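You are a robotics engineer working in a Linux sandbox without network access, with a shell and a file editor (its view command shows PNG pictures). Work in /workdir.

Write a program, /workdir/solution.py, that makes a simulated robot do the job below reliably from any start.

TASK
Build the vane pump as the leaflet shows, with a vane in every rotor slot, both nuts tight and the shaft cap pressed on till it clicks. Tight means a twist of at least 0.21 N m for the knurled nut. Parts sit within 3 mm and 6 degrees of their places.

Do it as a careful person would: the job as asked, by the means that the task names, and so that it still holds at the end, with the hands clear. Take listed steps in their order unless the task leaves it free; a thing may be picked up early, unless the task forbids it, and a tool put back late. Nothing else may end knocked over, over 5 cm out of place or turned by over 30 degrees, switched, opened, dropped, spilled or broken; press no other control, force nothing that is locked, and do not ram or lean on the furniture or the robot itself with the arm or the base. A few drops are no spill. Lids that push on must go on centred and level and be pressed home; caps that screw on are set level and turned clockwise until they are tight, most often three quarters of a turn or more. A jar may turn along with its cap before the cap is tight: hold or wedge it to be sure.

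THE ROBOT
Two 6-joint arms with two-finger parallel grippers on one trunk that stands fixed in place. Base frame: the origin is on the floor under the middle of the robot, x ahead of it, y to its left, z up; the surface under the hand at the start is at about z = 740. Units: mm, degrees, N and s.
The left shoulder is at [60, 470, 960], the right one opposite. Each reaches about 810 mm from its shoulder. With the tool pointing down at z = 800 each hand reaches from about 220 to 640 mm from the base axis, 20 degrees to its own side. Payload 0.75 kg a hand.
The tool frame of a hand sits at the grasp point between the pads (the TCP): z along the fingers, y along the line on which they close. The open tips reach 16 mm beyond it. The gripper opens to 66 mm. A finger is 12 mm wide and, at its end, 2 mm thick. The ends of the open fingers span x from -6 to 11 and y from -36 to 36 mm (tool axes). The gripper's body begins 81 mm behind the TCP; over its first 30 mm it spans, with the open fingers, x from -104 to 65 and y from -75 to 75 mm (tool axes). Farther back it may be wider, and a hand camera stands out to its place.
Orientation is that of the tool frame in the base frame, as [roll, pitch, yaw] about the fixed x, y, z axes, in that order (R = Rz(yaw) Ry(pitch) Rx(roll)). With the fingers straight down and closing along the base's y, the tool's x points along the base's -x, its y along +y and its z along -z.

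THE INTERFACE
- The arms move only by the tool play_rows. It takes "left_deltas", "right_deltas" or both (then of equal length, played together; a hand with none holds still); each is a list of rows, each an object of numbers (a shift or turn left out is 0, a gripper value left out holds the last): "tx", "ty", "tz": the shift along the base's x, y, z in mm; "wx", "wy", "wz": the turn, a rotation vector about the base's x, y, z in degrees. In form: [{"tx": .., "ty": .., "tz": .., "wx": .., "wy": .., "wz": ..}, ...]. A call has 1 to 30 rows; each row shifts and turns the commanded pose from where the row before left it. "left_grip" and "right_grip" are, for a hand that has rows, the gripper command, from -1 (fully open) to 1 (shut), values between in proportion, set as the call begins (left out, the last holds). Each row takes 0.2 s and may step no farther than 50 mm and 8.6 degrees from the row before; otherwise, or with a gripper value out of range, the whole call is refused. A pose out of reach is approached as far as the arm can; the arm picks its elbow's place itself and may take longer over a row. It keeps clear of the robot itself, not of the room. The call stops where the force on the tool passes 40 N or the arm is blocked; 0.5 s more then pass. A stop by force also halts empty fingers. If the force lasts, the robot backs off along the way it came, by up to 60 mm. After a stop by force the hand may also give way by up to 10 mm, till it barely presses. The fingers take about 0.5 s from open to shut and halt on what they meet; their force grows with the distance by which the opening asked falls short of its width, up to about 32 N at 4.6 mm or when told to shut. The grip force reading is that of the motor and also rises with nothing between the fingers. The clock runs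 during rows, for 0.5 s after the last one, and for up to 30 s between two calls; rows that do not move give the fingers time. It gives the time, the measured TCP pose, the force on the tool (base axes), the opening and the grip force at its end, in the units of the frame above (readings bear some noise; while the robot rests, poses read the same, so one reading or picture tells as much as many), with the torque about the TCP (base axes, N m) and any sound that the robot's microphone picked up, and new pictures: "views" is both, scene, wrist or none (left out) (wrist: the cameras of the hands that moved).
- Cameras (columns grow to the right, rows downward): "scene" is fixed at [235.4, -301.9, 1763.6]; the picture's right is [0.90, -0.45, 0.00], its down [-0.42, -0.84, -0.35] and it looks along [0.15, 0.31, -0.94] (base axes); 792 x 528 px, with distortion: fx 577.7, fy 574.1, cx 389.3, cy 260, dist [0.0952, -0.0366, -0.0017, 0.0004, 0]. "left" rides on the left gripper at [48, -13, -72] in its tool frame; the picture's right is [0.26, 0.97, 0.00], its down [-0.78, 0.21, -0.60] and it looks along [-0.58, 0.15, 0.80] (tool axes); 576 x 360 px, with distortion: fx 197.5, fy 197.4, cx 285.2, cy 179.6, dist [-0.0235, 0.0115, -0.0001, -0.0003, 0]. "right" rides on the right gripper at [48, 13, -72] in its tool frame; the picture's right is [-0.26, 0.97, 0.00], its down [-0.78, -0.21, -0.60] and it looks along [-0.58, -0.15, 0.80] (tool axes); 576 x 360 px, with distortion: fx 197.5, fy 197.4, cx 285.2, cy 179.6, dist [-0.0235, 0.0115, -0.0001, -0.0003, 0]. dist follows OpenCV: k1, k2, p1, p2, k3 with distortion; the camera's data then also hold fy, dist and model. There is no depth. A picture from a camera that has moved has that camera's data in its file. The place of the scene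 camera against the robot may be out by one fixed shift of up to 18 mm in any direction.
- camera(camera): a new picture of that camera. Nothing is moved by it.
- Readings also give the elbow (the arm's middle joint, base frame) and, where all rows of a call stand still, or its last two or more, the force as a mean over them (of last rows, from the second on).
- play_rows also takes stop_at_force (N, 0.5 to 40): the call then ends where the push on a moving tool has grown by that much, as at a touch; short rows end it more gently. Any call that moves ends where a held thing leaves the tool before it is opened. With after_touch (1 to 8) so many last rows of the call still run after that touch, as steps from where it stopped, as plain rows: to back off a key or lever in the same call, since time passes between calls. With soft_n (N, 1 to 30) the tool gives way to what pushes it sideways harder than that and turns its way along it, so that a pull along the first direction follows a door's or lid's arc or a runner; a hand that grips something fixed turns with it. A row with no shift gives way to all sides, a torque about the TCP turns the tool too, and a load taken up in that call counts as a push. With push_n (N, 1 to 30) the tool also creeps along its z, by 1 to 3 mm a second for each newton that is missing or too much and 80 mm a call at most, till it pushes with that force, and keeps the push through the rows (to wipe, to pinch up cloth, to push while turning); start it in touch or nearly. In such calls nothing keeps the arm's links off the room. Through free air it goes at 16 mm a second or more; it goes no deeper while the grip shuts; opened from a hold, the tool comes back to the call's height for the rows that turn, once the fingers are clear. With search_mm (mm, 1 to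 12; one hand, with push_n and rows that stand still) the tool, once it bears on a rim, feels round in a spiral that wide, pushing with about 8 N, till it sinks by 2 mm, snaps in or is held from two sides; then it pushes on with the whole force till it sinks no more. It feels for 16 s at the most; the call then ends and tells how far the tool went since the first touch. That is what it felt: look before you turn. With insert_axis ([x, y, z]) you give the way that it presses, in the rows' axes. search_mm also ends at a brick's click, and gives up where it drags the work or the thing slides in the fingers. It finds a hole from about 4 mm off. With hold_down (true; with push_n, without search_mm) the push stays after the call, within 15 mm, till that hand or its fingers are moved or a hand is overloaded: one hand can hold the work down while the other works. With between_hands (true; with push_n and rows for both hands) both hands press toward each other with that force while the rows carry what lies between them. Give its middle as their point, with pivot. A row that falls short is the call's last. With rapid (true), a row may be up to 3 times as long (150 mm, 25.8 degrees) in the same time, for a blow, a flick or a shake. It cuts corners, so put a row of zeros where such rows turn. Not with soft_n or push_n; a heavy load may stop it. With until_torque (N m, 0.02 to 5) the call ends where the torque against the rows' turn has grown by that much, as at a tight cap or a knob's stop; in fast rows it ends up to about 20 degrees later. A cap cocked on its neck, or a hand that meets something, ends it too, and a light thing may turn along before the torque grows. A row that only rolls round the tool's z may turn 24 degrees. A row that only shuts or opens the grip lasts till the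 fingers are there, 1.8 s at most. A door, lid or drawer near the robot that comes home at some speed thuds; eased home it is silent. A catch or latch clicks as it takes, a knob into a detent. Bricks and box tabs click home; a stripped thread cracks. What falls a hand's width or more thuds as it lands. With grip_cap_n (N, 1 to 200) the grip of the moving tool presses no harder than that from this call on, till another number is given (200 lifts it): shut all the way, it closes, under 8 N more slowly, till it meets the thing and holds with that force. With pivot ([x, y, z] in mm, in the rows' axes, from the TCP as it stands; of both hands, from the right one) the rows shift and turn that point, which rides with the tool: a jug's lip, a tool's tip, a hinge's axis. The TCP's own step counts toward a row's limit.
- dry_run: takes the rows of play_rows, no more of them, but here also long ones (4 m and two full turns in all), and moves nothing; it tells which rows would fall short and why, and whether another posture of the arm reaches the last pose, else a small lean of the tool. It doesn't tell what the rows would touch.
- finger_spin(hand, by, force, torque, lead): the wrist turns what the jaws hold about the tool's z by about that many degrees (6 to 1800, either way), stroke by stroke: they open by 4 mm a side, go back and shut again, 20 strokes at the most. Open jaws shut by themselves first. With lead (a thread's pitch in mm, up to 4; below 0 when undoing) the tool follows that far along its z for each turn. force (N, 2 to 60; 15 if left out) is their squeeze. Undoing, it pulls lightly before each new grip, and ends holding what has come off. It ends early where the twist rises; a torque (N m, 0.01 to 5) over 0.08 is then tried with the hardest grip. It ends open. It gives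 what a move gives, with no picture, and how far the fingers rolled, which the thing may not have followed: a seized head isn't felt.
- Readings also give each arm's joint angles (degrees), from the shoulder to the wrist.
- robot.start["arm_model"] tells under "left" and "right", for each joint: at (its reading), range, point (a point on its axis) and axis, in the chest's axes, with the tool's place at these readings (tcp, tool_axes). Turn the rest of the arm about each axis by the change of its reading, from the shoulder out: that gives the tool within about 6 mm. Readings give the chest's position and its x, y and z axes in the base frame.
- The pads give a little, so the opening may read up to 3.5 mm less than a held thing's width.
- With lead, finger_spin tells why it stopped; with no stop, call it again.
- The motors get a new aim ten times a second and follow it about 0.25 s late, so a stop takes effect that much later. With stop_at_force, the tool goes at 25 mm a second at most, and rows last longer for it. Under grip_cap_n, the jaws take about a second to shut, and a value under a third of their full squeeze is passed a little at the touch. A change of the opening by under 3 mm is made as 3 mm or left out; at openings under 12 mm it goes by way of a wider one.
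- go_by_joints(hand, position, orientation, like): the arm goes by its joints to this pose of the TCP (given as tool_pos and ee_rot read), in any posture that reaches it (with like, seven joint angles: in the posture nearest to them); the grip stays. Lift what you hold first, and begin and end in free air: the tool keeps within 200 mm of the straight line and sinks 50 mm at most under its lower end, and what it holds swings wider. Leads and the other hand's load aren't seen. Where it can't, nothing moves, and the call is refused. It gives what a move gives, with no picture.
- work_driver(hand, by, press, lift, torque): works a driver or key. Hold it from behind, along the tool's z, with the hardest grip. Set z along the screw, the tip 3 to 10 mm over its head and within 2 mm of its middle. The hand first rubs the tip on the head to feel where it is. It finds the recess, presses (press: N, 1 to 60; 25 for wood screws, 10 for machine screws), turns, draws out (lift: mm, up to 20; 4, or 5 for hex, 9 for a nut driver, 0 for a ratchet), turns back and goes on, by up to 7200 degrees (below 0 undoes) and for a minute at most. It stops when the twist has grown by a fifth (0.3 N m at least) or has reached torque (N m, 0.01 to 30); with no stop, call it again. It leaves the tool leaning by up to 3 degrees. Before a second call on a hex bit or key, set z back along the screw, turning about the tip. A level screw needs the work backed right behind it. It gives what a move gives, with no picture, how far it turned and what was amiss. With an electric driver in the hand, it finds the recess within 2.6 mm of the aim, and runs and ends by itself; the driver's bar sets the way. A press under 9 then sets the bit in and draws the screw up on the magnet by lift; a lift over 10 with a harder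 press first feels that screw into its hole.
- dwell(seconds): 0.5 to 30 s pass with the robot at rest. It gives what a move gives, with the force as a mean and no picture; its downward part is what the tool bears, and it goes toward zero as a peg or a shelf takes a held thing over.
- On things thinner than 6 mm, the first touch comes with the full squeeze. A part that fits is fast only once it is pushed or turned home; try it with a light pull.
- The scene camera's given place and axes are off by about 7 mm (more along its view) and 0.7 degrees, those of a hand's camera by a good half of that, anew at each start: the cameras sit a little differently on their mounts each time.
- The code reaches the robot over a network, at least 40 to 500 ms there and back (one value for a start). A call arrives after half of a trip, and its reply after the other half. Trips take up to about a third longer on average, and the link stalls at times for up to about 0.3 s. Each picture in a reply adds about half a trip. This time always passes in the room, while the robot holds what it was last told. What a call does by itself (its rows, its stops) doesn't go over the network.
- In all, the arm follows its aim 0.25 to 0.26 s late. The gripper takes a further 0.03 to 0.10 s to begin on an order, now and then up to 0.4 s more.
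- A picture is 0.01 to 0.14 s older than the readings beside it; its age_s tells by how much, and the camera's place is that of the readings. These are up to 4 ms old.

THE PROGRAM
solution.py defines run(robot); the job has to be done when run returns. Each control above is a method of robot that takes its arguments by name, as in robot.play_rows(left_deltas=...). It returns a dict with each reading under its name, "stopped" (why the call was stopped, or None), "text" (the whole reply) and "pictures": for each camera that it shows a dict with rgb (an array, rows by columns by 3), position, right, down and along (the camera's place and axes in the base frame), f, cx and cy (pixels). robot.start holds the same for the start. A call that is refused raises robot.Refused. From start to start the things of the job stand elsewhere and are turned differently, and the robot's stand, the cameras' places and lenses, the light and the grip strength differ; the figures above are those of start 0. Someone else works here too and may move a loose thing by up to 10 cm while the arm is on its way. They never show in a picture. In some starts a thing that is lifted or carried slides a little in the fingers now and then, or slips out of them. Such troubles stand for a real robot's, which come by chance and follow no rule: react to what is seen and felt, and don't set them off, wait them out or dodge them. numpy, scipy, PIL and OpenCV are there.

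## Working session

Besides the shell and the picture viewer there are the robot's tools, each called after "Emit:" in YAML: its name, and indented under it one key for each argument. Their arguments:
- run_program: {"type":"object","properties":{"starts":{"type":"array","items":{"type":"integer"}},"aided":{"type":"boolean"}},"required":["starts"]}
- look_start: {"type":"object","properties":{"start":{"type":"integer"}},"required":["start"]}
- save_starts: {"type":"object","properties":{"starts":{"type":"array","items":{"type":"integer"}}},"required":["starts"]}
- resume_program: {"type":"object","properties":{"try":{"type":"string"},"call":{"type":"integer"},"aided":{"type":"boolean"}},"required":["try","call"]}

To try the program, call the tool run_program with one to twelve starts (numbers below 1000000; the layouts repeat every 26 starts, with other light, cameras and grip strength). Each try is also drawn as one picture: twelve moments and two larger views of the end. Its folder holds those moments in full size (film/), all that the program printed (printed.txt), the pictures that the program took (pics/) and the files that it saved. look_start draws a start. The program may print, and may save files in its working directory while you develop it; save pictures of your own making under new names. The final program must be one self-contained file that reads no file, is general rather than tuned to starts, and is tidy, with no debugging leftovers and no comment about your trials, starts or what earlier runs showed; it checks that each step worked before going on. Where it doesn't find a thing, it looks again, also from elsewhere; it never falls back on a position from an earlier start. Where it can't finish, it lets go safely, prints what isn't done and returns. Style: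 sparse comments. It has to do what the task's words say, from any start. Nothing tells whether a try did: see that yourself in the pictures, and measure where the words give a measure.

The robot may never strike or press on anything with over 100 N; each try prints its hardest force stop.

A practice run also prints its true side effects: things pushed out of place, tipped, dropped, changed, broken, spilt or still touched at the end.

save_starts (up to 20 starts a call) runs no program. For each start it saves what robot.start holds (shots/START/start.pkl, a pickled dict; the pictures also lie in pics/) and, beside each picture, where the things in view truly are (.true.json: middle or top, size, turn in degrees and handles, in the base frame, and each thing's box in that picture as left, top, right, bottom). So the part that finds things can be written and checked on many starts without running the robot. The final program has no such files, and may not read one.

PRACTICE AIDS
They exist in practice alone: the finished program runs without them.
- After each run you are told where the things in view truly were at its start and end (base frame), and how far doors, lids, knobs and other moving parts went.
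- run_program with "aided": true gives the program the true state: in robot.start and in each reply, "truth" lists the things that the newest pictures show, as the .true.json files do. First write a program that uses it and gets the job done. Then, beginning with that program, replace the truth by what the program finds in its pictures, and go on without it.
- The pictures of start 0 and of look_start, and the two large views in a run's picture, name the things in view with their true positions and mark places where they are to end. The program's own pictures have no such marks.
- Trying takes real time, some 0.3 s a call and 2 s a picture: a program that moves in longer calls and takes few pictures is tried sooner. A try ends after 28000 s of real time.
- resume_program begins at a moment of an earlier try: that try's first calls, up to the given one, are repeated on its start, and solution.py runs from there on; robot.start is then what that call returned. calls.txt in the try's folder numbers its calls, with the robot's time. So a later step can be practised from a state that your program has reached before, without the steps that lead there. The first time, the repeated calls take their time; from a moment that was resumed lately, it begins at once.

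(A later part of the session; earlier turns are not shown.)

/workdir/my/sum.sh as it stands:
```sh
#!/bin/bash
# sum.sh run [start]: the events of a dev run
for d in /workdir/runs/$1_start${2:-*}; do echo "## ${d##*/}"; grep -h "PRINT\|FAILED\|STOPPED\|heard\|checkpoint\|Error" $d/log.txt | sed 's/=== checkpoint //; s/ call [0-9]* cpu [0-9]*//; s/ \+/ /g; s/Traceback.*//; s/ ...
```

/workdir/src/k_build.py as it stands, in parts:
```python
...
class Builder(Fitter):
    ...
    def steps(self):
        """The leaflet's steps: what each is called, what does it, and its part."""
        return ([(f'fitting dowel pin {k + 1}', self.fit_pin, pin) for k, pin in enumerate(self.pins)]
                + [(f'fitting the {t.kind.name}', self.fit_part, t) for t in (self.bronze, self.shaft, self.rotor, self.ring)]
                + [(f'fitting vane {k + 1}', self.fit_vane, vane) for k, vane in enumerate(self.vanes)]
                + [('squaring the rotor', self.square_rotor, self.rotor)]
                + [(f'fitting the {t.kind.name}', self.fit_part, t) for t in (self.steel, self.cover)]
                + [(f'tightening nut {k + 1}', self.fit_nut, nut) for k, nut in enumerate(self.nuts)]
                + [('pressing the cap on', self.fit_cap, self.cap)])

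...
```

```bash
cd /workdir; W=100 N=80 my/sum.sh 040 | sed 's/PRINT //g; s/TRUE //g; s/FOUND True/F/g; s/[0-9]* fitting[^:]*: tossed;//g; s/fitting the //g'
```

```text
## 040_start208
 51 survey;89 TOSS bronze plate [488 53 858];100 F [563 71 751] t9 [566 73 751] yaw 122 tilt 10;137 STOP(left hand): the held thing left the tool;150 ! bronze plate has slipped from the fingers;166 F [578 74 742] t0 [582 76 744] yaw 116 tilt 0;261 s02;288 TOSS shaft [494 -112 907];289 heard: thud;362 F [477 -166 747] t89 [486 -165 747] yaw 149 tilt 91;593 ! shaft does not go in;619 F [473 -4 840] t0 [479 1 837] yaw -47 tilt 2;734 ! right hand cannot reach where it has to go;754 F [475 -5 836] t0 [482 1 837] yaw -52 tilt 3;889 ! right hand cannot reach where it has to go;906 F [475 -5 836] t0 [482 2 837] yaw -52 tilt 4;964 s03;985 TOSS rotor [601 -332 877];986 heard: thud;999 F [603 -332 776] t0 [608 -330 777] yaw -94 tilt 0;1150 s04;1187 TOSS cam ring [389 154 921];1188 heard: thud;1200 F [398 152 760] t11 [400 160 761] yaw 49 tilt 12;1300 s05;1322 TOSS steel plate [471 -7 961];1434 FAILED1493 F [410 259 759] t13 [408 264 761] yaw -64 tilt 14;1762 ! cover does not go in;1783 F [474 -5 842] t0 [480 0 849] yaw 90 tilt 2;1783 s14;1807 TOSS nut [507 -124 889];1808 heard: thud;1810 tightening nut 1: tossed;1845 F [390 -305 751] t179 [397 -303 751] yaw -125 tilt 180;2033 ! nut is not on its seat;2093 F [486 -37 873] t2 [493 -35 872] yaw 152 tilt 0;2111 STOP(right hand): the held thing left the tool;2112 ! nut has slipped from the fingers;2170 F [486 -38 873] t2 [493 -35 872] yaw 152 tilt 0;2191 STOP(right hand): the held thing left the tool;2192 ! nut has slipped from the fingers;2223 F [485 -38 873] t1 [493 -35 872] yaw 146 tilt 0;2241 STOP(right hand): the held thing left the tool;2242 ! nut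 has slipped from the fingers;2274 F [485 -38 872] t2 [493 -35 872] yaw 151 tilt 0;2294 STOP(right hand): the held thing left the tool;2294 ! nut has slipped from the fingers;2294 FAILED tightening nut 1 ;2294 s15;2303 end;
## 040_start210
 48 survey;81 TOSS bronze plate [423 264 961];83 heard: thud;90 F [425 253 754] t12 [423 255 755] yaw -84 tilt 13;186 s02;220 TOSS shaft [493 -34 886];222 heard: thud;293 F [553 -4 747] t90 [553 -8 747] yaw -83 tilt 91;297 shaft: no hand can take the shaft to its place;325 F [548 -3 746] t90 [553 -8 747] yaw -83 tilt 91;329 shaft: no hand can take the shaft to its place;356 F [527 3 771] t45 [553 -8 747] yaw -83 tilt 91;365 ! shaft is not where it was;430 F [501 1 778] t28 [553 -8 747] yaw -83 tilt 91;444 ! shaft is not where it was;496 F [565 -4 747] t82 [553 -8 747] yaw -83 tilt 91;501 shaft: no hand can take the shaft to its place;501 FAILED shaft ;501 s03;508 end;
## 040_start213
 60 survey;89 STOP(left hand): the held thing left the tool;90 ! bronze plate has slipped from the fingers;96 F [418 315 761] t1 [420 325 762] yaw -95 tilt 0;127 TOSS bronze plate [384 324 993];129 heard: thud;137 F [376 324 759] t19 [376 333 760] yaw -58 tilt 21;229 s02;256 TOSS shaft [502 -41 859];288 F [541 -9 746] t90 [548 -7 747] yaw -46 tilt 91;451 s03;490 TOSS rotor [476 -148 874];492 heard: thud;511 F [451 -155 776] t0 [457 -157 777] yaw 2 tilt 0;641 s04;673 TOSS cam ring [339 444 878];675 heard: thud;688 F [341 448 760] t2 [344 453 756] yaw -176 tilt 6;783 s05;826 TOSS steel plate [522 277 894];828 heard: thud;837 F [518 252 752] t13 [523 261 756] yaw -95 tilt 14;953 s13;985 TOSS cover [491 98 986];986 heard: thud, thud;1068 FAILED cover ;_recover(c,t);log('FOUND',t.known,S(t.middle(),0),'t%d'%tilt_of(t.pose()),true_of(t.kind.name;1068 s14;1103 TOSS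 nut [451 97 940];1105 heard: thud;1107 tightening nut 1: tossed;1314 FAILED tightening nut 1 ;_recover(c,t);log('FOUND',t.known,S(t.middle(),0),'t%d'%tilt_of(t.pose()),true_of(t.kind.name;1314 s15;1324 end;
## 040_start215
 57 survey;97 TOSS bronze plate [487 -44 945];129 F [669 85 745] t0 [668 87 744] yaw -2 tilt 180;131 bronze plate: no hand can take the bronze plate to its place;139 F [668 83 742] t2 [668 87 744] yaw -2 tilt 180;141 bronze plate: no hand can take the bronze plate to its place;146 F [668 84 742] t2 [668 87 744] yaw -2 tilt 180;148 bronze plate: no hand can take the bronze plate to its place;153 F [668 84 742] t2 [668 87 744] yaw -2 tilt 180;156 bronze plate: no hand can take the bronze plate to its place;162 F [668 84 742] t2 [668 87 744] yaw -2 tilt 180;164 bronze plate: no hand can take the bronze plate to its place;164 FAILED287 F [578 -207 812] t0 [582 -213 813] yaw -98 tilt 0;403 ! right hand cannot reach where it has to go;437 F [481 -43 836] t16 [482 -40 836] yaw -81 tilt 16;646 ! right hand cannot reach where it has to go;666 F [478 -53 840] t0 [481 -49 837] yaw -138 tilt 2;778 ! right hand cannot reach where it has to go;788 F [478 -52 831] t1 [480 -50 827] yaw -149 tilt 0;838 s03;862 TOSS rotor [479 -51 936];864 heard: thud;933 F [653 -131 751] t0 [655 -128 751] yaw 33 tilt 180;1180 ! rotor does not go in;1205 F [479 -53 819] t0 [480 -50 820] yaw 90 tilt 180;1283 ! rotor has slipped from the fingers;1299 F [480 -53 820] t0 [480 -50 820] yaw 90 tilt 180;1378 ! rotor has slipped from the fingers;1394 F [480 -53 820] t0 [480 -50 820] yaw 88 tilt 180;1466 ! rotor has slipped from the fingers;1482 F [480 -53 819] t0 [480 -50 820] yaw 87 tilt 180;1562 ! rotor has slipped from the fingers;1562 FAILED rotor ;1562 s04;1577 end;
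## 040_start219
 45 survey;78 TOSS bronze plate [484 220 900];79 heard: thud;85 F [485 223 750] t8 [492 228 750] yaw -90 tilt 8;153 s02;186 TOSS shaft [523 -58 934];187 heard: thud;199 F [522 -60 813] t0 [529 -66 813] yaw -76 tilt 0;263 s03;290 TOSS rotor [525 -18 871];305 F [601 32 751] t0 [608 30 751] yaw -24 tilt 180;315 rotor: no hand can take the rotor to its place;325 F [601 32 751] t0 [608 30 751] yaw -24 tilt 180;334 rotor: no hand can take the rotor to its place;343 F [601 32 751] t0 [608 30 751] yaw -24 tilt 180;365 rotor: no hand can take the rotor to its place;375 F [601 33 751] t0 [608 30 751] yaw -24 tilt 180;384 rotor: no hand can take the rotor to its place;392 F [601 32 751] t0 [608 30 751] yaw -24 tilt 180;416 rotor: no hand can take the rotor to its place;416 FAILED468 F [332 158 747] t2 [331 152 751] yaw -159 tilt 180;694 ! cam ring does not go in;726 F [281 198 751] t0 [288 196 751] yaw 61 tilt 180;928 ! cam ring does not go in;945 STOP(left hand): the held thing left the tool;945 heard: thud;946 ! left hand was stopped on its way;1030 FAILED1059 F [546 279 752] t12 [550 282 755] yaw -89 tilt 13;1290 ! steel plate does not go in;1313 F [475 102 834] t1 [480 100 834] yaw -90 tilt 1;1475 ! steel plate does not go in;1492 F [476 102 833] t0 [480 100 834] yaw -90 tilt 1;1642 ! steel plate does not go in;1659 F [475 102 833] t0 [480 100 834] yaw -90 tilt 1;1826 ! steel plate does not go in;1844 F [476 102 834] t0 [480 100 834] yaw -90 tilt 2;2007 ! steel plate does not go in;2007 FAILED steel plate ;2007 s13;2023 end;
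```

```bash
cd /workdir && wc -l src/*.py && cat my/build.sh && cat src/j_hands.py
```

```text
   119 src/a_geom.py
   126 src/b_shape.py
   215 src/c_parts.py
   188 src/d_view.py
    79 src/e_kin.py
   361 src/f_world.py
   212 src/g_arm.py
   199 src/h_plan.py
   329 src/i_cell.py
   507 src/j_hands.py
   268 src/k_build.py
  2603 total
#!/bin/bash
# build.sh [experiment file]: dev build with hooks; no argument: the clean program
cd /workdir
if [ -z "$1" ]; then cat src/*.py | grep -v '^ *log(' > solution.py; else cat src/*.py my/hooks.py "$1" > solution.py; fi
python -c "import ast;ast.parse(open('/workdir/solution.py').read())"
# ---------------------------------------------------------------- picking and fitting

Plan = collections.namedtuple('Plan', 'cost arm hold grip seat', defaults=(np.inf, None, None, None, None))
EASY = 1.3
HOVER = 28.0
PROBES = (0, 2, -2, 3.5, -3.5, 0, 1, -1)


@dataclasses.dataclass(eq=False)
class Seat:
    """Where a thing belongs, on a parent or on the table.

    entries are the heights above it at which the thing meets something; it is let go at the height end.
    It comes down from the side that drift points to. ways are its choices of price, lean and end."""
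    parent: Thing
    M: np.ndarray
    entries: tuple = (0,)
    end: float = 0.0
    drift: tuple = (0, 0, 0)
    lean: tuple = (0, 0, 0)
    ways: tuple = ()

    def pose(self, height=0.0):
        shift = UP * height + np.multiply(self.drift, max(height - self.entries[0] - 4, 0))
        return (self.parent.pose() if self.parent else np.eye(4)) @ moved(self.M, np.r_[shift, self.lean])

    def turned(self, M):
        return dataclasses.replace(self, M=self.M @ M)

    def choices(self):
        return [(price, dataclasses.replace(self, lean=lean, end=end)) for price, lean, end in self.ways] or [(0, self)]

    def offset(self, thing):
        """How a thing lies against the seat: shift and turn in the axes of a level seat."""
        M = inv(self.parent.pose()) @ thing.pose() if self.parent else thing.pose()
        return local_delta(self.M, moved(M, -np.r_[0, 0, 0, self.lean]))

    def holds(self, thing, height=2.8):
        """Whether a thing is in line with the seat and at most a height above it."""
        off = self.offset(thing)
        return thing.known and norm(off[:2]) < 3.5 and -4 < off[2] < height


def approach_way(pose):
    """The direction nearest to straight up that keeps a thing midway between the fingers."""
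    way = UP - pose[:3, 1] * pose[2, 1]
    return way / norm(way)


def pairing(pick, place, hold):
    """Cost of each grip at the pick, with the best like side for it at the place."""
    barred = np.where((TILTS < hold.tilts[0]) | (TILTS > hold.tilts[1]), np.inf, 0)
    return pick + place.min(-3, keepdims=True) + np.maximum(10 - TILTS, 0) / 60 + barred + hold.price


class Fitter(Cell):
    def __init__(self, robot):
        super().__init__(robot)
        self.seats, self.begun, self.shunned = {}, {}, collections.Counter()

    def pick_costs(self, arm, thing, pose, hold, more=Body()):
        """Costs by skew, like side, azimuth and tilt; more is something else that is in the way."""
        grips, room = grip_poses(thing.kind, hold), self.room(thing) + more
        return np.array([price + pose_costs(arm.name, pose @ skew @ grips, 45 * UP, thing.kind.weight, room,
                                            hold.wide, hold.width)
                         for price, skew in skews(thing.kind, hold)])

    def place_costs(self, arm, kind, seat, hold, room):
        """Costs by the seat's choice, like side, azimuth and tilt."""
        return np.array([price + pose_costs(arm.name, way.pose(way.end) @ grip_poses(kind, hold),
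                                            (way.pose(way.entries[0] + HOVER) - way.pose(way.end))[:3, 3], kind.weight,
                                            room, hold.width - 1, hold.loose) for price, way in seat.choices()])

    def places(self, thing, seat):
        """The costs of putting a thing on a seat, by arm and hold."""
        room = self.room(thing)
        return {(arm, hold): self.place_costs(arm, thing.kind, seat, hold, room) + self.shunned[thing, arm, hold]
                for arm in self.arms.values() for hold in thing.kind.holds
                if (not hold.spare if seat.parent else hold.suits(thing.pose()))}

    def plan(self, thing, seat, places=None, pose=None, former=Plan()):
        """How a thing is best taken from pose to its seat, which is turned to suit the grip."""
        kind, best, pose = thing.kind, Plan(), thing.pose() if pose is None else pose
        for (arm, hold), place in (places or self.places(thing, seat)).items():
            if place.min() + hold.price >= best.cost + 0.3 or not hold.suits(pose):
                continue
            cost = pairing(self.pick_costs(arm, thing, pose, hold), place.min(0), hold)
            grips = grip_poses(kind, hold)
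            askew = np.array([skew @ grips for _, skew in skews(kind, hold)])
            if former.arm is arm:
                cost -= 0.3 * (np.abs(askew - former.grip).max((-2, -1)) < 1e-6)
            i = np.unravel_index(cost.argmin(), cost.shape)
            if cost[i] < best.cost:
                way, side = np.unravel_index(place[..., i[2], i[3]].argmin(), place.shape[:2])
                turned = seat.choices()[way][1].turned(grips[side, i[2], i[3]] @ inv(grips[i[1:]]))
                best = Plan(cost[i], arm, hold, askew[i], turned)
        return best

    def free_spots(self, thing, rest, period):
        """Poses for a thing in a rest on free parts of the table, and how cramped each is."""
        points = np.array(grid(range(280, 601, 40), range(-400, 401, 40), [TABLE]), float)
        reach = xf(rest, thing.kind.shape.skin)[:, 0].max()
        gaps = np.min([s.distance(points + UP * 8) for s in self.room(thing).solids], 0) - reach
        yaws = range(0, period or 1, 20)
        return (np.array([flat(*p, yaw) @ rest for p in points[gaps > 22] for yaw in yaws]),
                np.repeat(crowding(gaps[gaps > 22], 22, 110), len(yaws)))

    def layover(self, thing, rest, seat, places):
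        """The cost of changing the grip at a free spot of the table, and that spot."""
        kind = thing.kind
        spots, cramped = self.free_spots(thing, rest, kind.period if tilt_of(rest) < 45 else 360)
        legs = np.full((2, len(spots)), np.inf)
        for arm, hold in itertools.product(self.arms.values(), kind.holds):
            first, second, clear = hold.suits(thing.pose()), (arm, hold) in places and hold.suits(rest), above_ground(kind, hold, rest)
            if clear.any() and (first or second):
                there = np.full((len(spots), *clear.shape), np.inf, np.float32)
                there[:, clear] = pose_costs(arm.name, spots[:, None] @ grip_poses(kind, hold)[clear], 45 * UP, kind.weight)
                if first:
                    pick = self.pick_costs(arm, thing, thing.pose(), hold).min(0)
                    legs[0] = np.minimum(legs[0], pairing(pick, there, hold).min((1, 2, 3)))
                if second:
                    legs[1] = np.minimum(legs[1], pairing(there, places[arm, hold].min(0), hold).min((1, 2, 3)))
        hoped, best = legs.sum(0), (np.inf, None)
        for i in np.argsort(hoped + 0.7 * cramped + norm(spots[:, :3, 3] - thing.middle(), axis=1) / 2000)[:90:3]:
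            if hoped[i] < best[0] - 0.25:
                spot = Seat(None, spots[i])
                cost = self.plan(thing, spot).cost + self.plan(thing, seat, places, spots[i]).cost
                best = min(best, (cost, spot), key=lambda b: b[0])
        return best

    def over(self, thing, grip, height):
        pose = thing.pose() @ grip
        return shifted(pose, approach_way(pose) * height)

    def confirm(self, arm, thing):
        self.look([arm], thing)
        if thing.score < 0.38:
            thing.unsettle(1.5, 0, 0, 2)
            arm.hand.loosen()
            thing.size = 0.0
            if not self.world.observe(self.views[arm], arm.hand.camera, [thing], 0.48):
                raise Trouble(f'the {thing.kind.name} is not where it was')

    def reach_round(self, arm, thing, grip, clear):
        """Lowers the open fingers round a thing, starting over whenever one of them lands on it."""
        for _ in range(3):
            self.confirm(arm, thing)
            arm.line(self.over(thing, grip, clear - 3), 3)
            arm.trim(self.over(thing, grip, clear - 3), across=1.2, height=3)
            arm.line(self.over(thing, grip, 1.5), 5, free=False)
            self.look([arm], thing)
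            arm.trim(self.over(thing, grip, 0.5), across=1.3, tries=2, free=False)
            if (arm.pose() - self.over(thing, grip, 0))[2, 3] < 3.5:
                return True
            arm.line(self.over(thing, grip, clear + 3), 4, free=False)
            thing.unsettle(1.5, 0, 0, 1.5)
        return False

    def grasp(self, thing, seat, places=None):
        """Takes hold of a thing for its seat: the arm, and the seat turned to suit the grip."""
        kind, plan, root, places = thing.kind, Plan(), thing.root(), places or self.places(thing, seat)
        for _ in range(4):
            former, plan = plan, self.plan(thing, seat, places, former=plan)
            _, arm, hold, grip, turned = plan
            if not arm:
                raise Trouble(f'no hand can take the {kind.name} to its place')
            clear = kind.depth(hold) + 6
            back = self.over(thing, grip, clear + 10) @ flat(8, 0, -35)
            if former.arm is arm and norm(delta(arm.pose(), back)) < 25:
                break
            self.travel(arm, back)
            if root is not self.base:
                root.unsettle(2.1, *np.multiply(LEANS.get(root.kind, (0, 0)), 0.7), 1)
            self.confirm(arm, thing)
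            if not self.identify(arm, thing):
                raise Trouble(f'the {kind.name} is not the plate that lies there')
        self.make_room(arm, [self.over(thing, grip, h) for h in (0, 40)])
        arm.line(self.over(thing, grip, clear), 10, wait=1, **arm.fingers(hold.wide))
        arrived = self.reach_round(arm, thing, grip, clear)
        if arrived and hold.height < 1:
            arm.line(self.over(thing, grip, -2), 2, free=False)
        if arrived:
            arm.grip(0, 4)
        if not arrived or not arm.spans(hold.width):
            arm.grip(hold.wide)
            self.shunned.update({(thing, arm, h): 0.5 for h in (kind.holds if not arrived else [hold])})
            raise Trouble(f'the fingers missed the {kind.name}')
        arm.take_up(thing, hold)
        self.look([arm])
        return arm, turned

    def pick(self, thing, seat, places=None):
        arm, seat = self.grasp(thing, seat, places)
        self.begun.pop(thing, None)
        arm.line(raised(arm.pose(), 40), 8)
        self.see_load([arm])
        return arm, seat

    def see_load(self, eyes, *focus, jolt=1.0):
        """Looks, and checks that the first of the hands still has its load."""
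        arm = eyes[0]
        if not arm.spans(arm.hold.width):
            raise Trouble(f'the {arm.load.kind.name} has slipped from the fingers')
        self.look(eyes, *focus, jolt=jolt)

    def lay_handy(self, thing, seat, places, anyway=False):
        """Moves a thing to a free spot of the table if one grip will not take it to its seat."""
        kind, slender = thing.kind, thing.kind in SLENDER
        if not thing.known or (self.plan(thing, seat, places).cost > EASY and thing.root() is thing
                               and not self.borne_out(thing)):
            self.locate(thing)
        for relaid in range(2):
            cost = np.inf if anyway else self.plan(thing, seat, places).cost
            detour, spot = (np.inf, None) if slender or cost <= EASY else self.layover(thing, UPRIGHT, seat, places)
            log('direct %.1f detour %.1f' % (cost, detour))
            if relaid or tilt_of(thing.pose()) < 45 or min(cost, detour) < 7:
                break
            upright = {(arm, hold): np.where(above_ground(kind, hold, UPRIGHT), 0, np.inf)[None]
                       for arm in self.arms.values() for hold in kind.holds}
            price, side = self.layover(thing, kind.rests[1], seat, places if slender else upright)
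            log('relay %.1f' % price)
            if not side or price > min(cost, detour) + 3:
                break
            self.set_down(*self.pick(thing, side))
        if detour + (1.0 if kind is VANE else 0.6) < cost:
            self.set_down(*self.pick(thing, spot))

    def fetch(self, thing, seat):
        places = self.places(thing, seat)
        self.lay_handy(thing, seat, places)
        return self.pick(thing, seat, places)

    def watch(self, worker, target, poses):
        """Brings the other hand's camera to where it sees target from another side than the worker's does."""
        arm = self.other(worker)
        views = np.r_[arm.pose()[None], viewpoints(arm.name, target, (135, 175, 230), (12, 25, 40, 55))]
        eyes = views[:, :3, 3] + views[:, :3, :3] @ CAMERA[arm.name][:3, 3]
        rays = (eyes - target) / norm(eyes - target, axis=1)[:, None]
        own = xf(poses[0], CAMERA[worker.name][:3, 3]) - target
        q = inverse(arm.name, views)
        cost = (strain(q) + 1.5 * (rays[:, :2] @ own[:2] / norm(own[:2])) ** 2 + norm(eyes - target, axis=1) / 150
                + 0.8 * (rays[:, 2] - 0.45) ** 2 + np.nan_to_num(np.abs(q - arm.hand.joints())).max(1) / 500)
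        C = xf(inv(arm.hand.camera.pose()), target)
        cost[0] += -0.25 if abs(C[0]) < 0.7 * C[2] and -0.6 * C[2] < C[1] < 0.15 * C[2] else np.inf
        busy = sum((arm_body(worker, pose) for pose in poses), self.room())
        screens = hand_body(worker.hand.opening, None, poses[0], 1.5).solids + self.room().solids
        fingers, lens = hand_body(arm.hand.opening, grow=3).solids[:4], CAMERA[arm.name][:3, 3]
        r = min(worker.load.kind.high[0], 20) if worker.load else 10
        marks = target + np.array(grid((-r, r), (-r, r), (3, 10, 18)))
        order = np.argsort(cost)[:min((cost < np.inf).sum(), 260)]
        if len(order):
            cost[order] += 2 * crowding(hand_body(arm.hand.opening).clearance(views[order], busy), 8, 25)
            cost[order] += [3 * (hidden(screens, eyes[i], marks) | hidden(fingers, lens, xf(inv(views[i]), marks))).mean()
                            for i in order]
        for i in sorted(order, key=lambda i: cost[i])[:4]:
            if cost[i] < np.inf and (i == 0 or self.go(arm, views[i])):
                return [worker, arm]
        self.make_room(worker, poses)
        return [worker]

    def above(self, arm, seat, height):
        """Tool pose that has the load at a height above its seat."""
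        return seat.pose(height) @ inv(arm.load.M)

    def aim_at(self, seat, height, eyes):
        arm = eyes[0]
        for _ in range(3):
            off = seat.offset(arm.load)
            if norm(off[:2]) < 0.7 and norm(off[3:]) < 0.43 * arm.load.kind.slant and abs(off[2] - height) < 2:
                break
            arm.trim(self.above(arm, seat, height), arm.load.M[:3, 3], 0.7, 2, 2)
            self.see_load(eyes, seat.parent)

    def line_up(self, arm, seat, later=()):
        """Brings the load to above where it enters, and returns its hand and the one that watches."""
        entry = seat.entries[0]
        self.travel(arm, self.above(arm, seat, entry + HOVER))
        self.see_load([arm], seat.parent)
        poses = [self.above(arm, seat, h) for h in (entry + 3, seat.end, entry + 40)]
        eyes = self.watch(arm, seat.pose(entry)[:3, 3], poses + list(later))
        self.begun[arm.load] = seat
        self.see_load(eyes, seat.parent)
        for height, step in ((11, 8), (4, 3)):
            arm.line(self.above(arm, seat, entry + height), step)
            self.see_load(eyes, seat.parent)
        self.aim_at(seat, entry + 3, eyes)
        return eyes

    def probes(self, thing, seat):
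        """The seat, shifted to and fro along the line on which the thing's place over it is least sure."""
        M, A = self.world.relative(seat.parent, thing)
        J = M[:2, :3] @ A[:3]
        spreads, ways = np.linalg.eigh(J @ self.world.P @ J.T)
        way = np.r_[ways[:, 1], 0] * np.clip(2 * np.sqrt(spreads[1]), 0.6, 1)
        log('   probes %.2f' % np.sqrt(spreads[1]), S(way))
        return (dataclasses.replace(seat, M=shifted(seat.M, way * shift)) for shift in PROBES)

    def lower(self, seat, eyes):
        """Works the load down to where it is let go, backing off wherever it catches."""
        arm, stalls, tries, slack, probes = eyes[0], 0, 0, 0.0, None
        thing = arm.load
        off = seat.offset(thing)
        while off[2] > seat.end + 1:
            height = off[2]
            ahead = max([e for e in seat.entries if e < height + 4], default=-np.inf)
            step = 4.5 if height < ahead + 4 else min(max(height - ahead - 2, 4.5), 14)
            arm.sway(*(self.above(arm, seat, h - slack) for h in (height, max(height - step, seat.end - 2))), thing.M[:3, 3],
                     0.8 + 0.5 * stalls, 0.6 * stalls * bool(thing.kind.period), step / 6.5)
            if seat.parent is self.rotor:
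                self.rotor.doubt((0.05, 0.05, 0, 0, 0, 1))
            self.see_load(eyes, seat.parent, jolt=3)
            off = seat.offset(thing)
            log('   off', S(off))
            stalls, slack = (stalls + 1, min(slack + 2.5, 7.5)) if height - off[2] < 1.2 else (0, slack / 2)
            perched = norm(off[:2]) > 1.2 and any(abs(off[2] - e) < 2 for e in seat.entries)
            askew = norm(off[3:5]) > thing.kind.slant
            if off[2] < seat.end + (2.8 if stalls else 1) and not perched and (seat.end > 0 or not askew):
                break
            if stalls > (0 if perched else 2) or askew:
                stalls, tries, slack = 0, tries + 1, slack / 3
                if tries > len(PROBES):
                    raise Trouble(f'the {thing.kind.name} does not go in')
                if thing.kind in SMALL and off[2] > seat.entries[0] - 2.5 and not perched:
                    probes = probes or self.probes(thing, seat)
                    seat = next(probes)
                arm.line(self.above(arm, seat, off[2] + 5), 3, free=False)
                self.see_load(eyes, seat.parent, jolt=3)
                self.aim_at(seat, off[2] + 4, eyes)
                off = seat.offset(thing)

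    def release(self, arm, opening):
        arm.drop()
        arm.relax()
        arm.grip(opening)

    def flush(self, vane, eyes):
        """Whether a steep view has a vane's colour in its slot and none round about; None without such a view."""
        points = xf(vane.pose(), grid((-3, 0, 3), [0], [22.4]) + grid((-3, 1, 5), (-5.5, 5.5), [22.4]) + grid((-9, 11.5), [0], [22.4]))
        for arm in eyes:
            view, camera = self.views[arm], arm.hand.camera
            C, ray = xf(inv(camera.pose()), points), camera.pose()[:3, 3] - points[1]
            shown = view.shows(C) & ~hidden(self.world.solids_but(camera, VANE, RING, ROTOR), np.zeros(3), C)
            if ray[2] > 0.5 * norm(ray) and norm(ray) < 200 and shown[:3].sum() > 1 and shown[3:].sum() > 4:
                brown = view.sample(view.likeness('brown'), C) > 0.8
                log('   flush', arm.name, shown * 1, brown * 1)
                return brown[:3][shown[:3]].mean() > 0.6 and (brown & shown)[3:].sum() < 2
        return None

    def on_seat(self, thing, seat, eyes):
        """Whether the latest pictures, or more of them, have a thing on its seat."""
        if seat.parent is not self.rotor:
            return thing.score > 0.35 and seat.holds(thing) and norm(seat.offset(thing)[3:5]) < 2.5
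        for arms in itertools.chain([eyes], ([arm] for arm in self.looks_round(seat.pose(22)[:3, 3], 125, self.base))):
            thing.M = seat.M
            if self.flush(thing, arms):
                return True
        return False

    def let_go(self, seat, eyes):
        """Leaves the load on its seat, and checks that it is there."""
        arm = eyes[0]
        thing, hold, seat = arm.load, arm.hold, dataclasses.replace(seat, lean=(0, 0, 0))
        left = inv(seat.parent.pose()) @ thing.pose()
        self.release(arm, hold.loose)
        thing.put(seat.parent, seat.M, (0.3, 0.3, 1.5, 0.7, 0.7, 1.5 * thing.oriented()))
        try:
            arm.line(raised(arm.pose(), thing.kind.depth(hold) + 25), 8)
            self.look(eyes, thing)
            log('   seated', S(seat.offset(thing)), '%.2f' % thing.score, true_of(thing.kind.name, thing.middle()))
            if not self.on_seat(thing, seat, eyes):
                raise Trouble(f'the {thing.kind.name} is not on its seat')
        except Trouble:
            thing.put(seat.parent, left, IN_PLACE)
            raise
        self.fix(thing, seat)

    def fix(self, thing, seat):
        self.begun.pop(thing, None)
        thing.put(seat.parent, seat.M @ flat(yaw=seat.offset(thing)[5]), (0.2, 0.2, 0.2, 0.2, 0.2, 0.7 * thing.oriented()))

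    def put_in(self, arm, seat):
        eyes = self.line_up(arm, seat)
        self.lower(seat, eyes)
        self.let_go(seat, eyes)

    def set_down(self, arm, spot):
        thing, hold = arm.load, arm.hold
        self.make_room(arm, [self.above(arm, spot, 0)])
        self.travel(arm, self.above(arm, spot, 35))
        self.see_load([arm])
        for height in (8, 3, -2, -4):
            arm.line(self.above(arm, spot, height), 4, free=height > 5)
            if height < 0 and (thing.middle() - xf(spot.pose(height + 3), thing.kind.middle))[2] > 0:
                break
        thing.put(None, thing.kind.level(thing.pose(), TABLE), np.zeros(6))
        thing.unsettle(3, *FIRM, 3)
        thing.fell = True
        self.release(arm, hold.wide)
        arm.line(raised(arm.pose(), thing.kind.depth(hold) + 35), 8)
        self.confirm(arm, thing)

    def threaded(self, thing):
        """Whether a thing has entered its seat so far that it stays there when it is let go."""
        return thing in self.begun and self.begun[thing].holds(thing, self.begun[thing].entries[0] - 4)

    def fit(self, thing, seat):
        """Takes a thing to its seat; a plate that has stuck on its way down is worked on from there."""
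        if thing.root() is self.base and thing not in self.begun and norm((thing.pose() - seat.pose())[:3, 3]) < 3:
            return
        if seat.entries[0] < 32 or not self.threaded(thing):
            return self.put_in(*self.fetch(thing, seat))
        seat = self.begun[thing]
        arm, _ = self.grasp(thing, seat)
        eyes = self.watch(arm, thing.middle(), [arm.pose(), self.above(arm, seat, seat.end), raised(arm.pose(), 40)])
        self.lower(seat, eyes)
        self.let_go(seat, eyes)

    def holes(self, thing):
        """The free places in the tray and in the pump body that take a thing."""
        holes = [Seat(self.tray, M, (26 - M[2, 3],), 3) for kind, M in TRAY_PLACES if kind is thing.kind]
        holes += [seat for part, seat in self.seats.items() if part.kind is thing.kind and part.kind in SLENDER]
        return [hole for hole in holes if not any(hole.holds(t) for t in self.world.known() if t is not thing)]

    def put_away(self, arm):
        """Leaves the load wherever that is easiest: a slender one in a hole, others on the table."""
        thing, hold, room, slender = arm.load, arm.hold, self.room(), arm.load.kind in SLENDER
        self.shunned[thing, arm, hold] += 0.7
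        self.begun.pop(thing, None)
        spots, cramped = self.free_spots(thing, hold.rest, 360)
        spots[:, 2, 3] -= min(hand_body(hold.wide).clearance(spots[:1] @ inv(thing.M), Body())[0], 0)
        easy = np.argsort(pose_costs(arm.name, spots @ inv(thing.M), 45 * UP, arm.weight) + cramped)[:200]
        costs = cramped[easy] + pose_costs(arm.name, spots[easy] @ inv(thing.M), 45 * UP, arm.weight, room, hold.width, hold.wide)
        choices = [(costs[i] + 5 * slender, Seat(None, spots[easy[i]])) for i in np.argsort(costs)[:12:4]]
        for hole in self.holes(thing) * slender:
            seats = [hole.turned(flat(yaw=yaw)) for yaw in range(0, 360, thing.kind.period or 10)]
            poses = np.array([self.above(arm, seat, seat.end) for seat in seats])
            costs = pose_costs(arm.name, poses, 60 * UP, arm.weight, room, hold.width, hold.loose)
            choices.append((costs.min() + 2 * (hole.parent is self.base), seats[costs.argmin()]))
        for cost, seat in sorted(choices, key=lambda c: c[0]):
            if cost < np.inf and self.go(arm, self.above(arm, seat, seat.entries[0] + 35)):
                return (self.put_in if seat.parent else self.set_down)(arm, seat)
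        self.go_home(self.other(arm))
        raise Trouble(f'there is nowhere to leave the {thing.kind.name}')

    def free_hand(self, arm):
        """Takes a hand out of the work and leaves what it still holds in a safe place."""
        thing = arm.load
        if thing and not arm.spans(arm.hold.width):
            thing.put(None, thing.pose(), np.zeros(6))
            thing.known, thing.fell = False, True
            arm.drop()
        elif thing and self.threaded(thing):
            parent = self.begun[thing].parent
            thing.put(parent, inv(parent.pose()) @ thing.pose(), IN_PLACE)
            self.release(arm, arm.hold.loose)
        if not arm.load and arm.asked < arm.hand.opening:
            self.release(arm, arm.hand.opening + 8)
        foot = min(thing.pose()[2, 3], arm.pose()[2, 3] - 20) if arm.load else arm.pose()[2, 3] - 16
        rise = min(BODY_TOP + 85 - foot, 85)
        if rise > 0 and norm((arm.pose() - self.base.pose())[:2, 3]) < 70 and arm.straight(raised(arm.pose(), rise)) is not None:
            arm.line(raised(arm.pose(), rise), 5, free=False)
        if arm.load:
            self.put_away(arm)

    def found_in(self, thing, seat):
        """Looks whether a thing that was last over a seat has come down on it, or has stuck on its way there."""
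        seat, last = dataclasses.replace(seat, lean=(0, 0, 0), drift=(0, 0, 0)), thing.pose()
        off, sigma = seat.offset(thing), np.array([1, 1, 1.5, 3, 3, 2 * bool(thing.kind.period)])
        heights = np.arange(0, np.clip(off[2], 0, seat.entries[0] + 3) + 2, 4)
        guesses = [(seat.parent, raised(seat.M, height), sigma * (1 if height else 0.4)) for height in heights]
        scores, thing.known = np.zeros((0, len(heights))), False
        for arm in self.looks_round(seat.pose(thing.kind.height)[:3, 3], 130, seat.parent) if norm(off[:2]) < 12 else ():
            scores = np.vstack([scores, 0 * heights])
            for k, guess in enumerate(guesses):
                thing.put(*guess)
                scores[-1, k] = (self.world.match(self.views[arm], arm.hand.camera, [thing]) or (None, 0.4))[1]
            log('   in', S(scores[-1], 2))
            thing.put(*guesses[0])
            if seat.parent is self.rotor and self.flush(thing, [arm]):
                self.fix(thing, seat)
                return True
            thing.known = False
        scores = scores.min(0, initial=min(len(scores), 1)) + 0.03 * (heights == 0)
        if scores.max() > 0.45:
            thing.put(*guesses[scores.argmax()])
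            self.look([arm], thing)
            if seat.holds(thing) and self.on_seat(thing, seat, [arm]):
                self.fix(thing, seat)
                return True
            if seat.parent is not self.rotor or not seat.holds(thing):
                return True
        thing.put(None, last, np.zeros(6))
        thing.known, thing.fell = False, True
        return False

    def recover(self, thing):
        """Frees the hands after trouble with a thing, and finds out where it is."""
        for arm in self.arms.values():
            self.free_hand(arm)
        if thing in self.begun:
            if self.found_in(thing, self.begun[thing]):
                return
            del self.begun[thing]
        elif thing.known and thing.root() is self.base and (thing.kind is not NUT or self.borne_out(thing)):
            return
        if thing.known or not any(self.found_in(thing, hole) for hole in self.holes(thing)):
            self.locate(thing)
```

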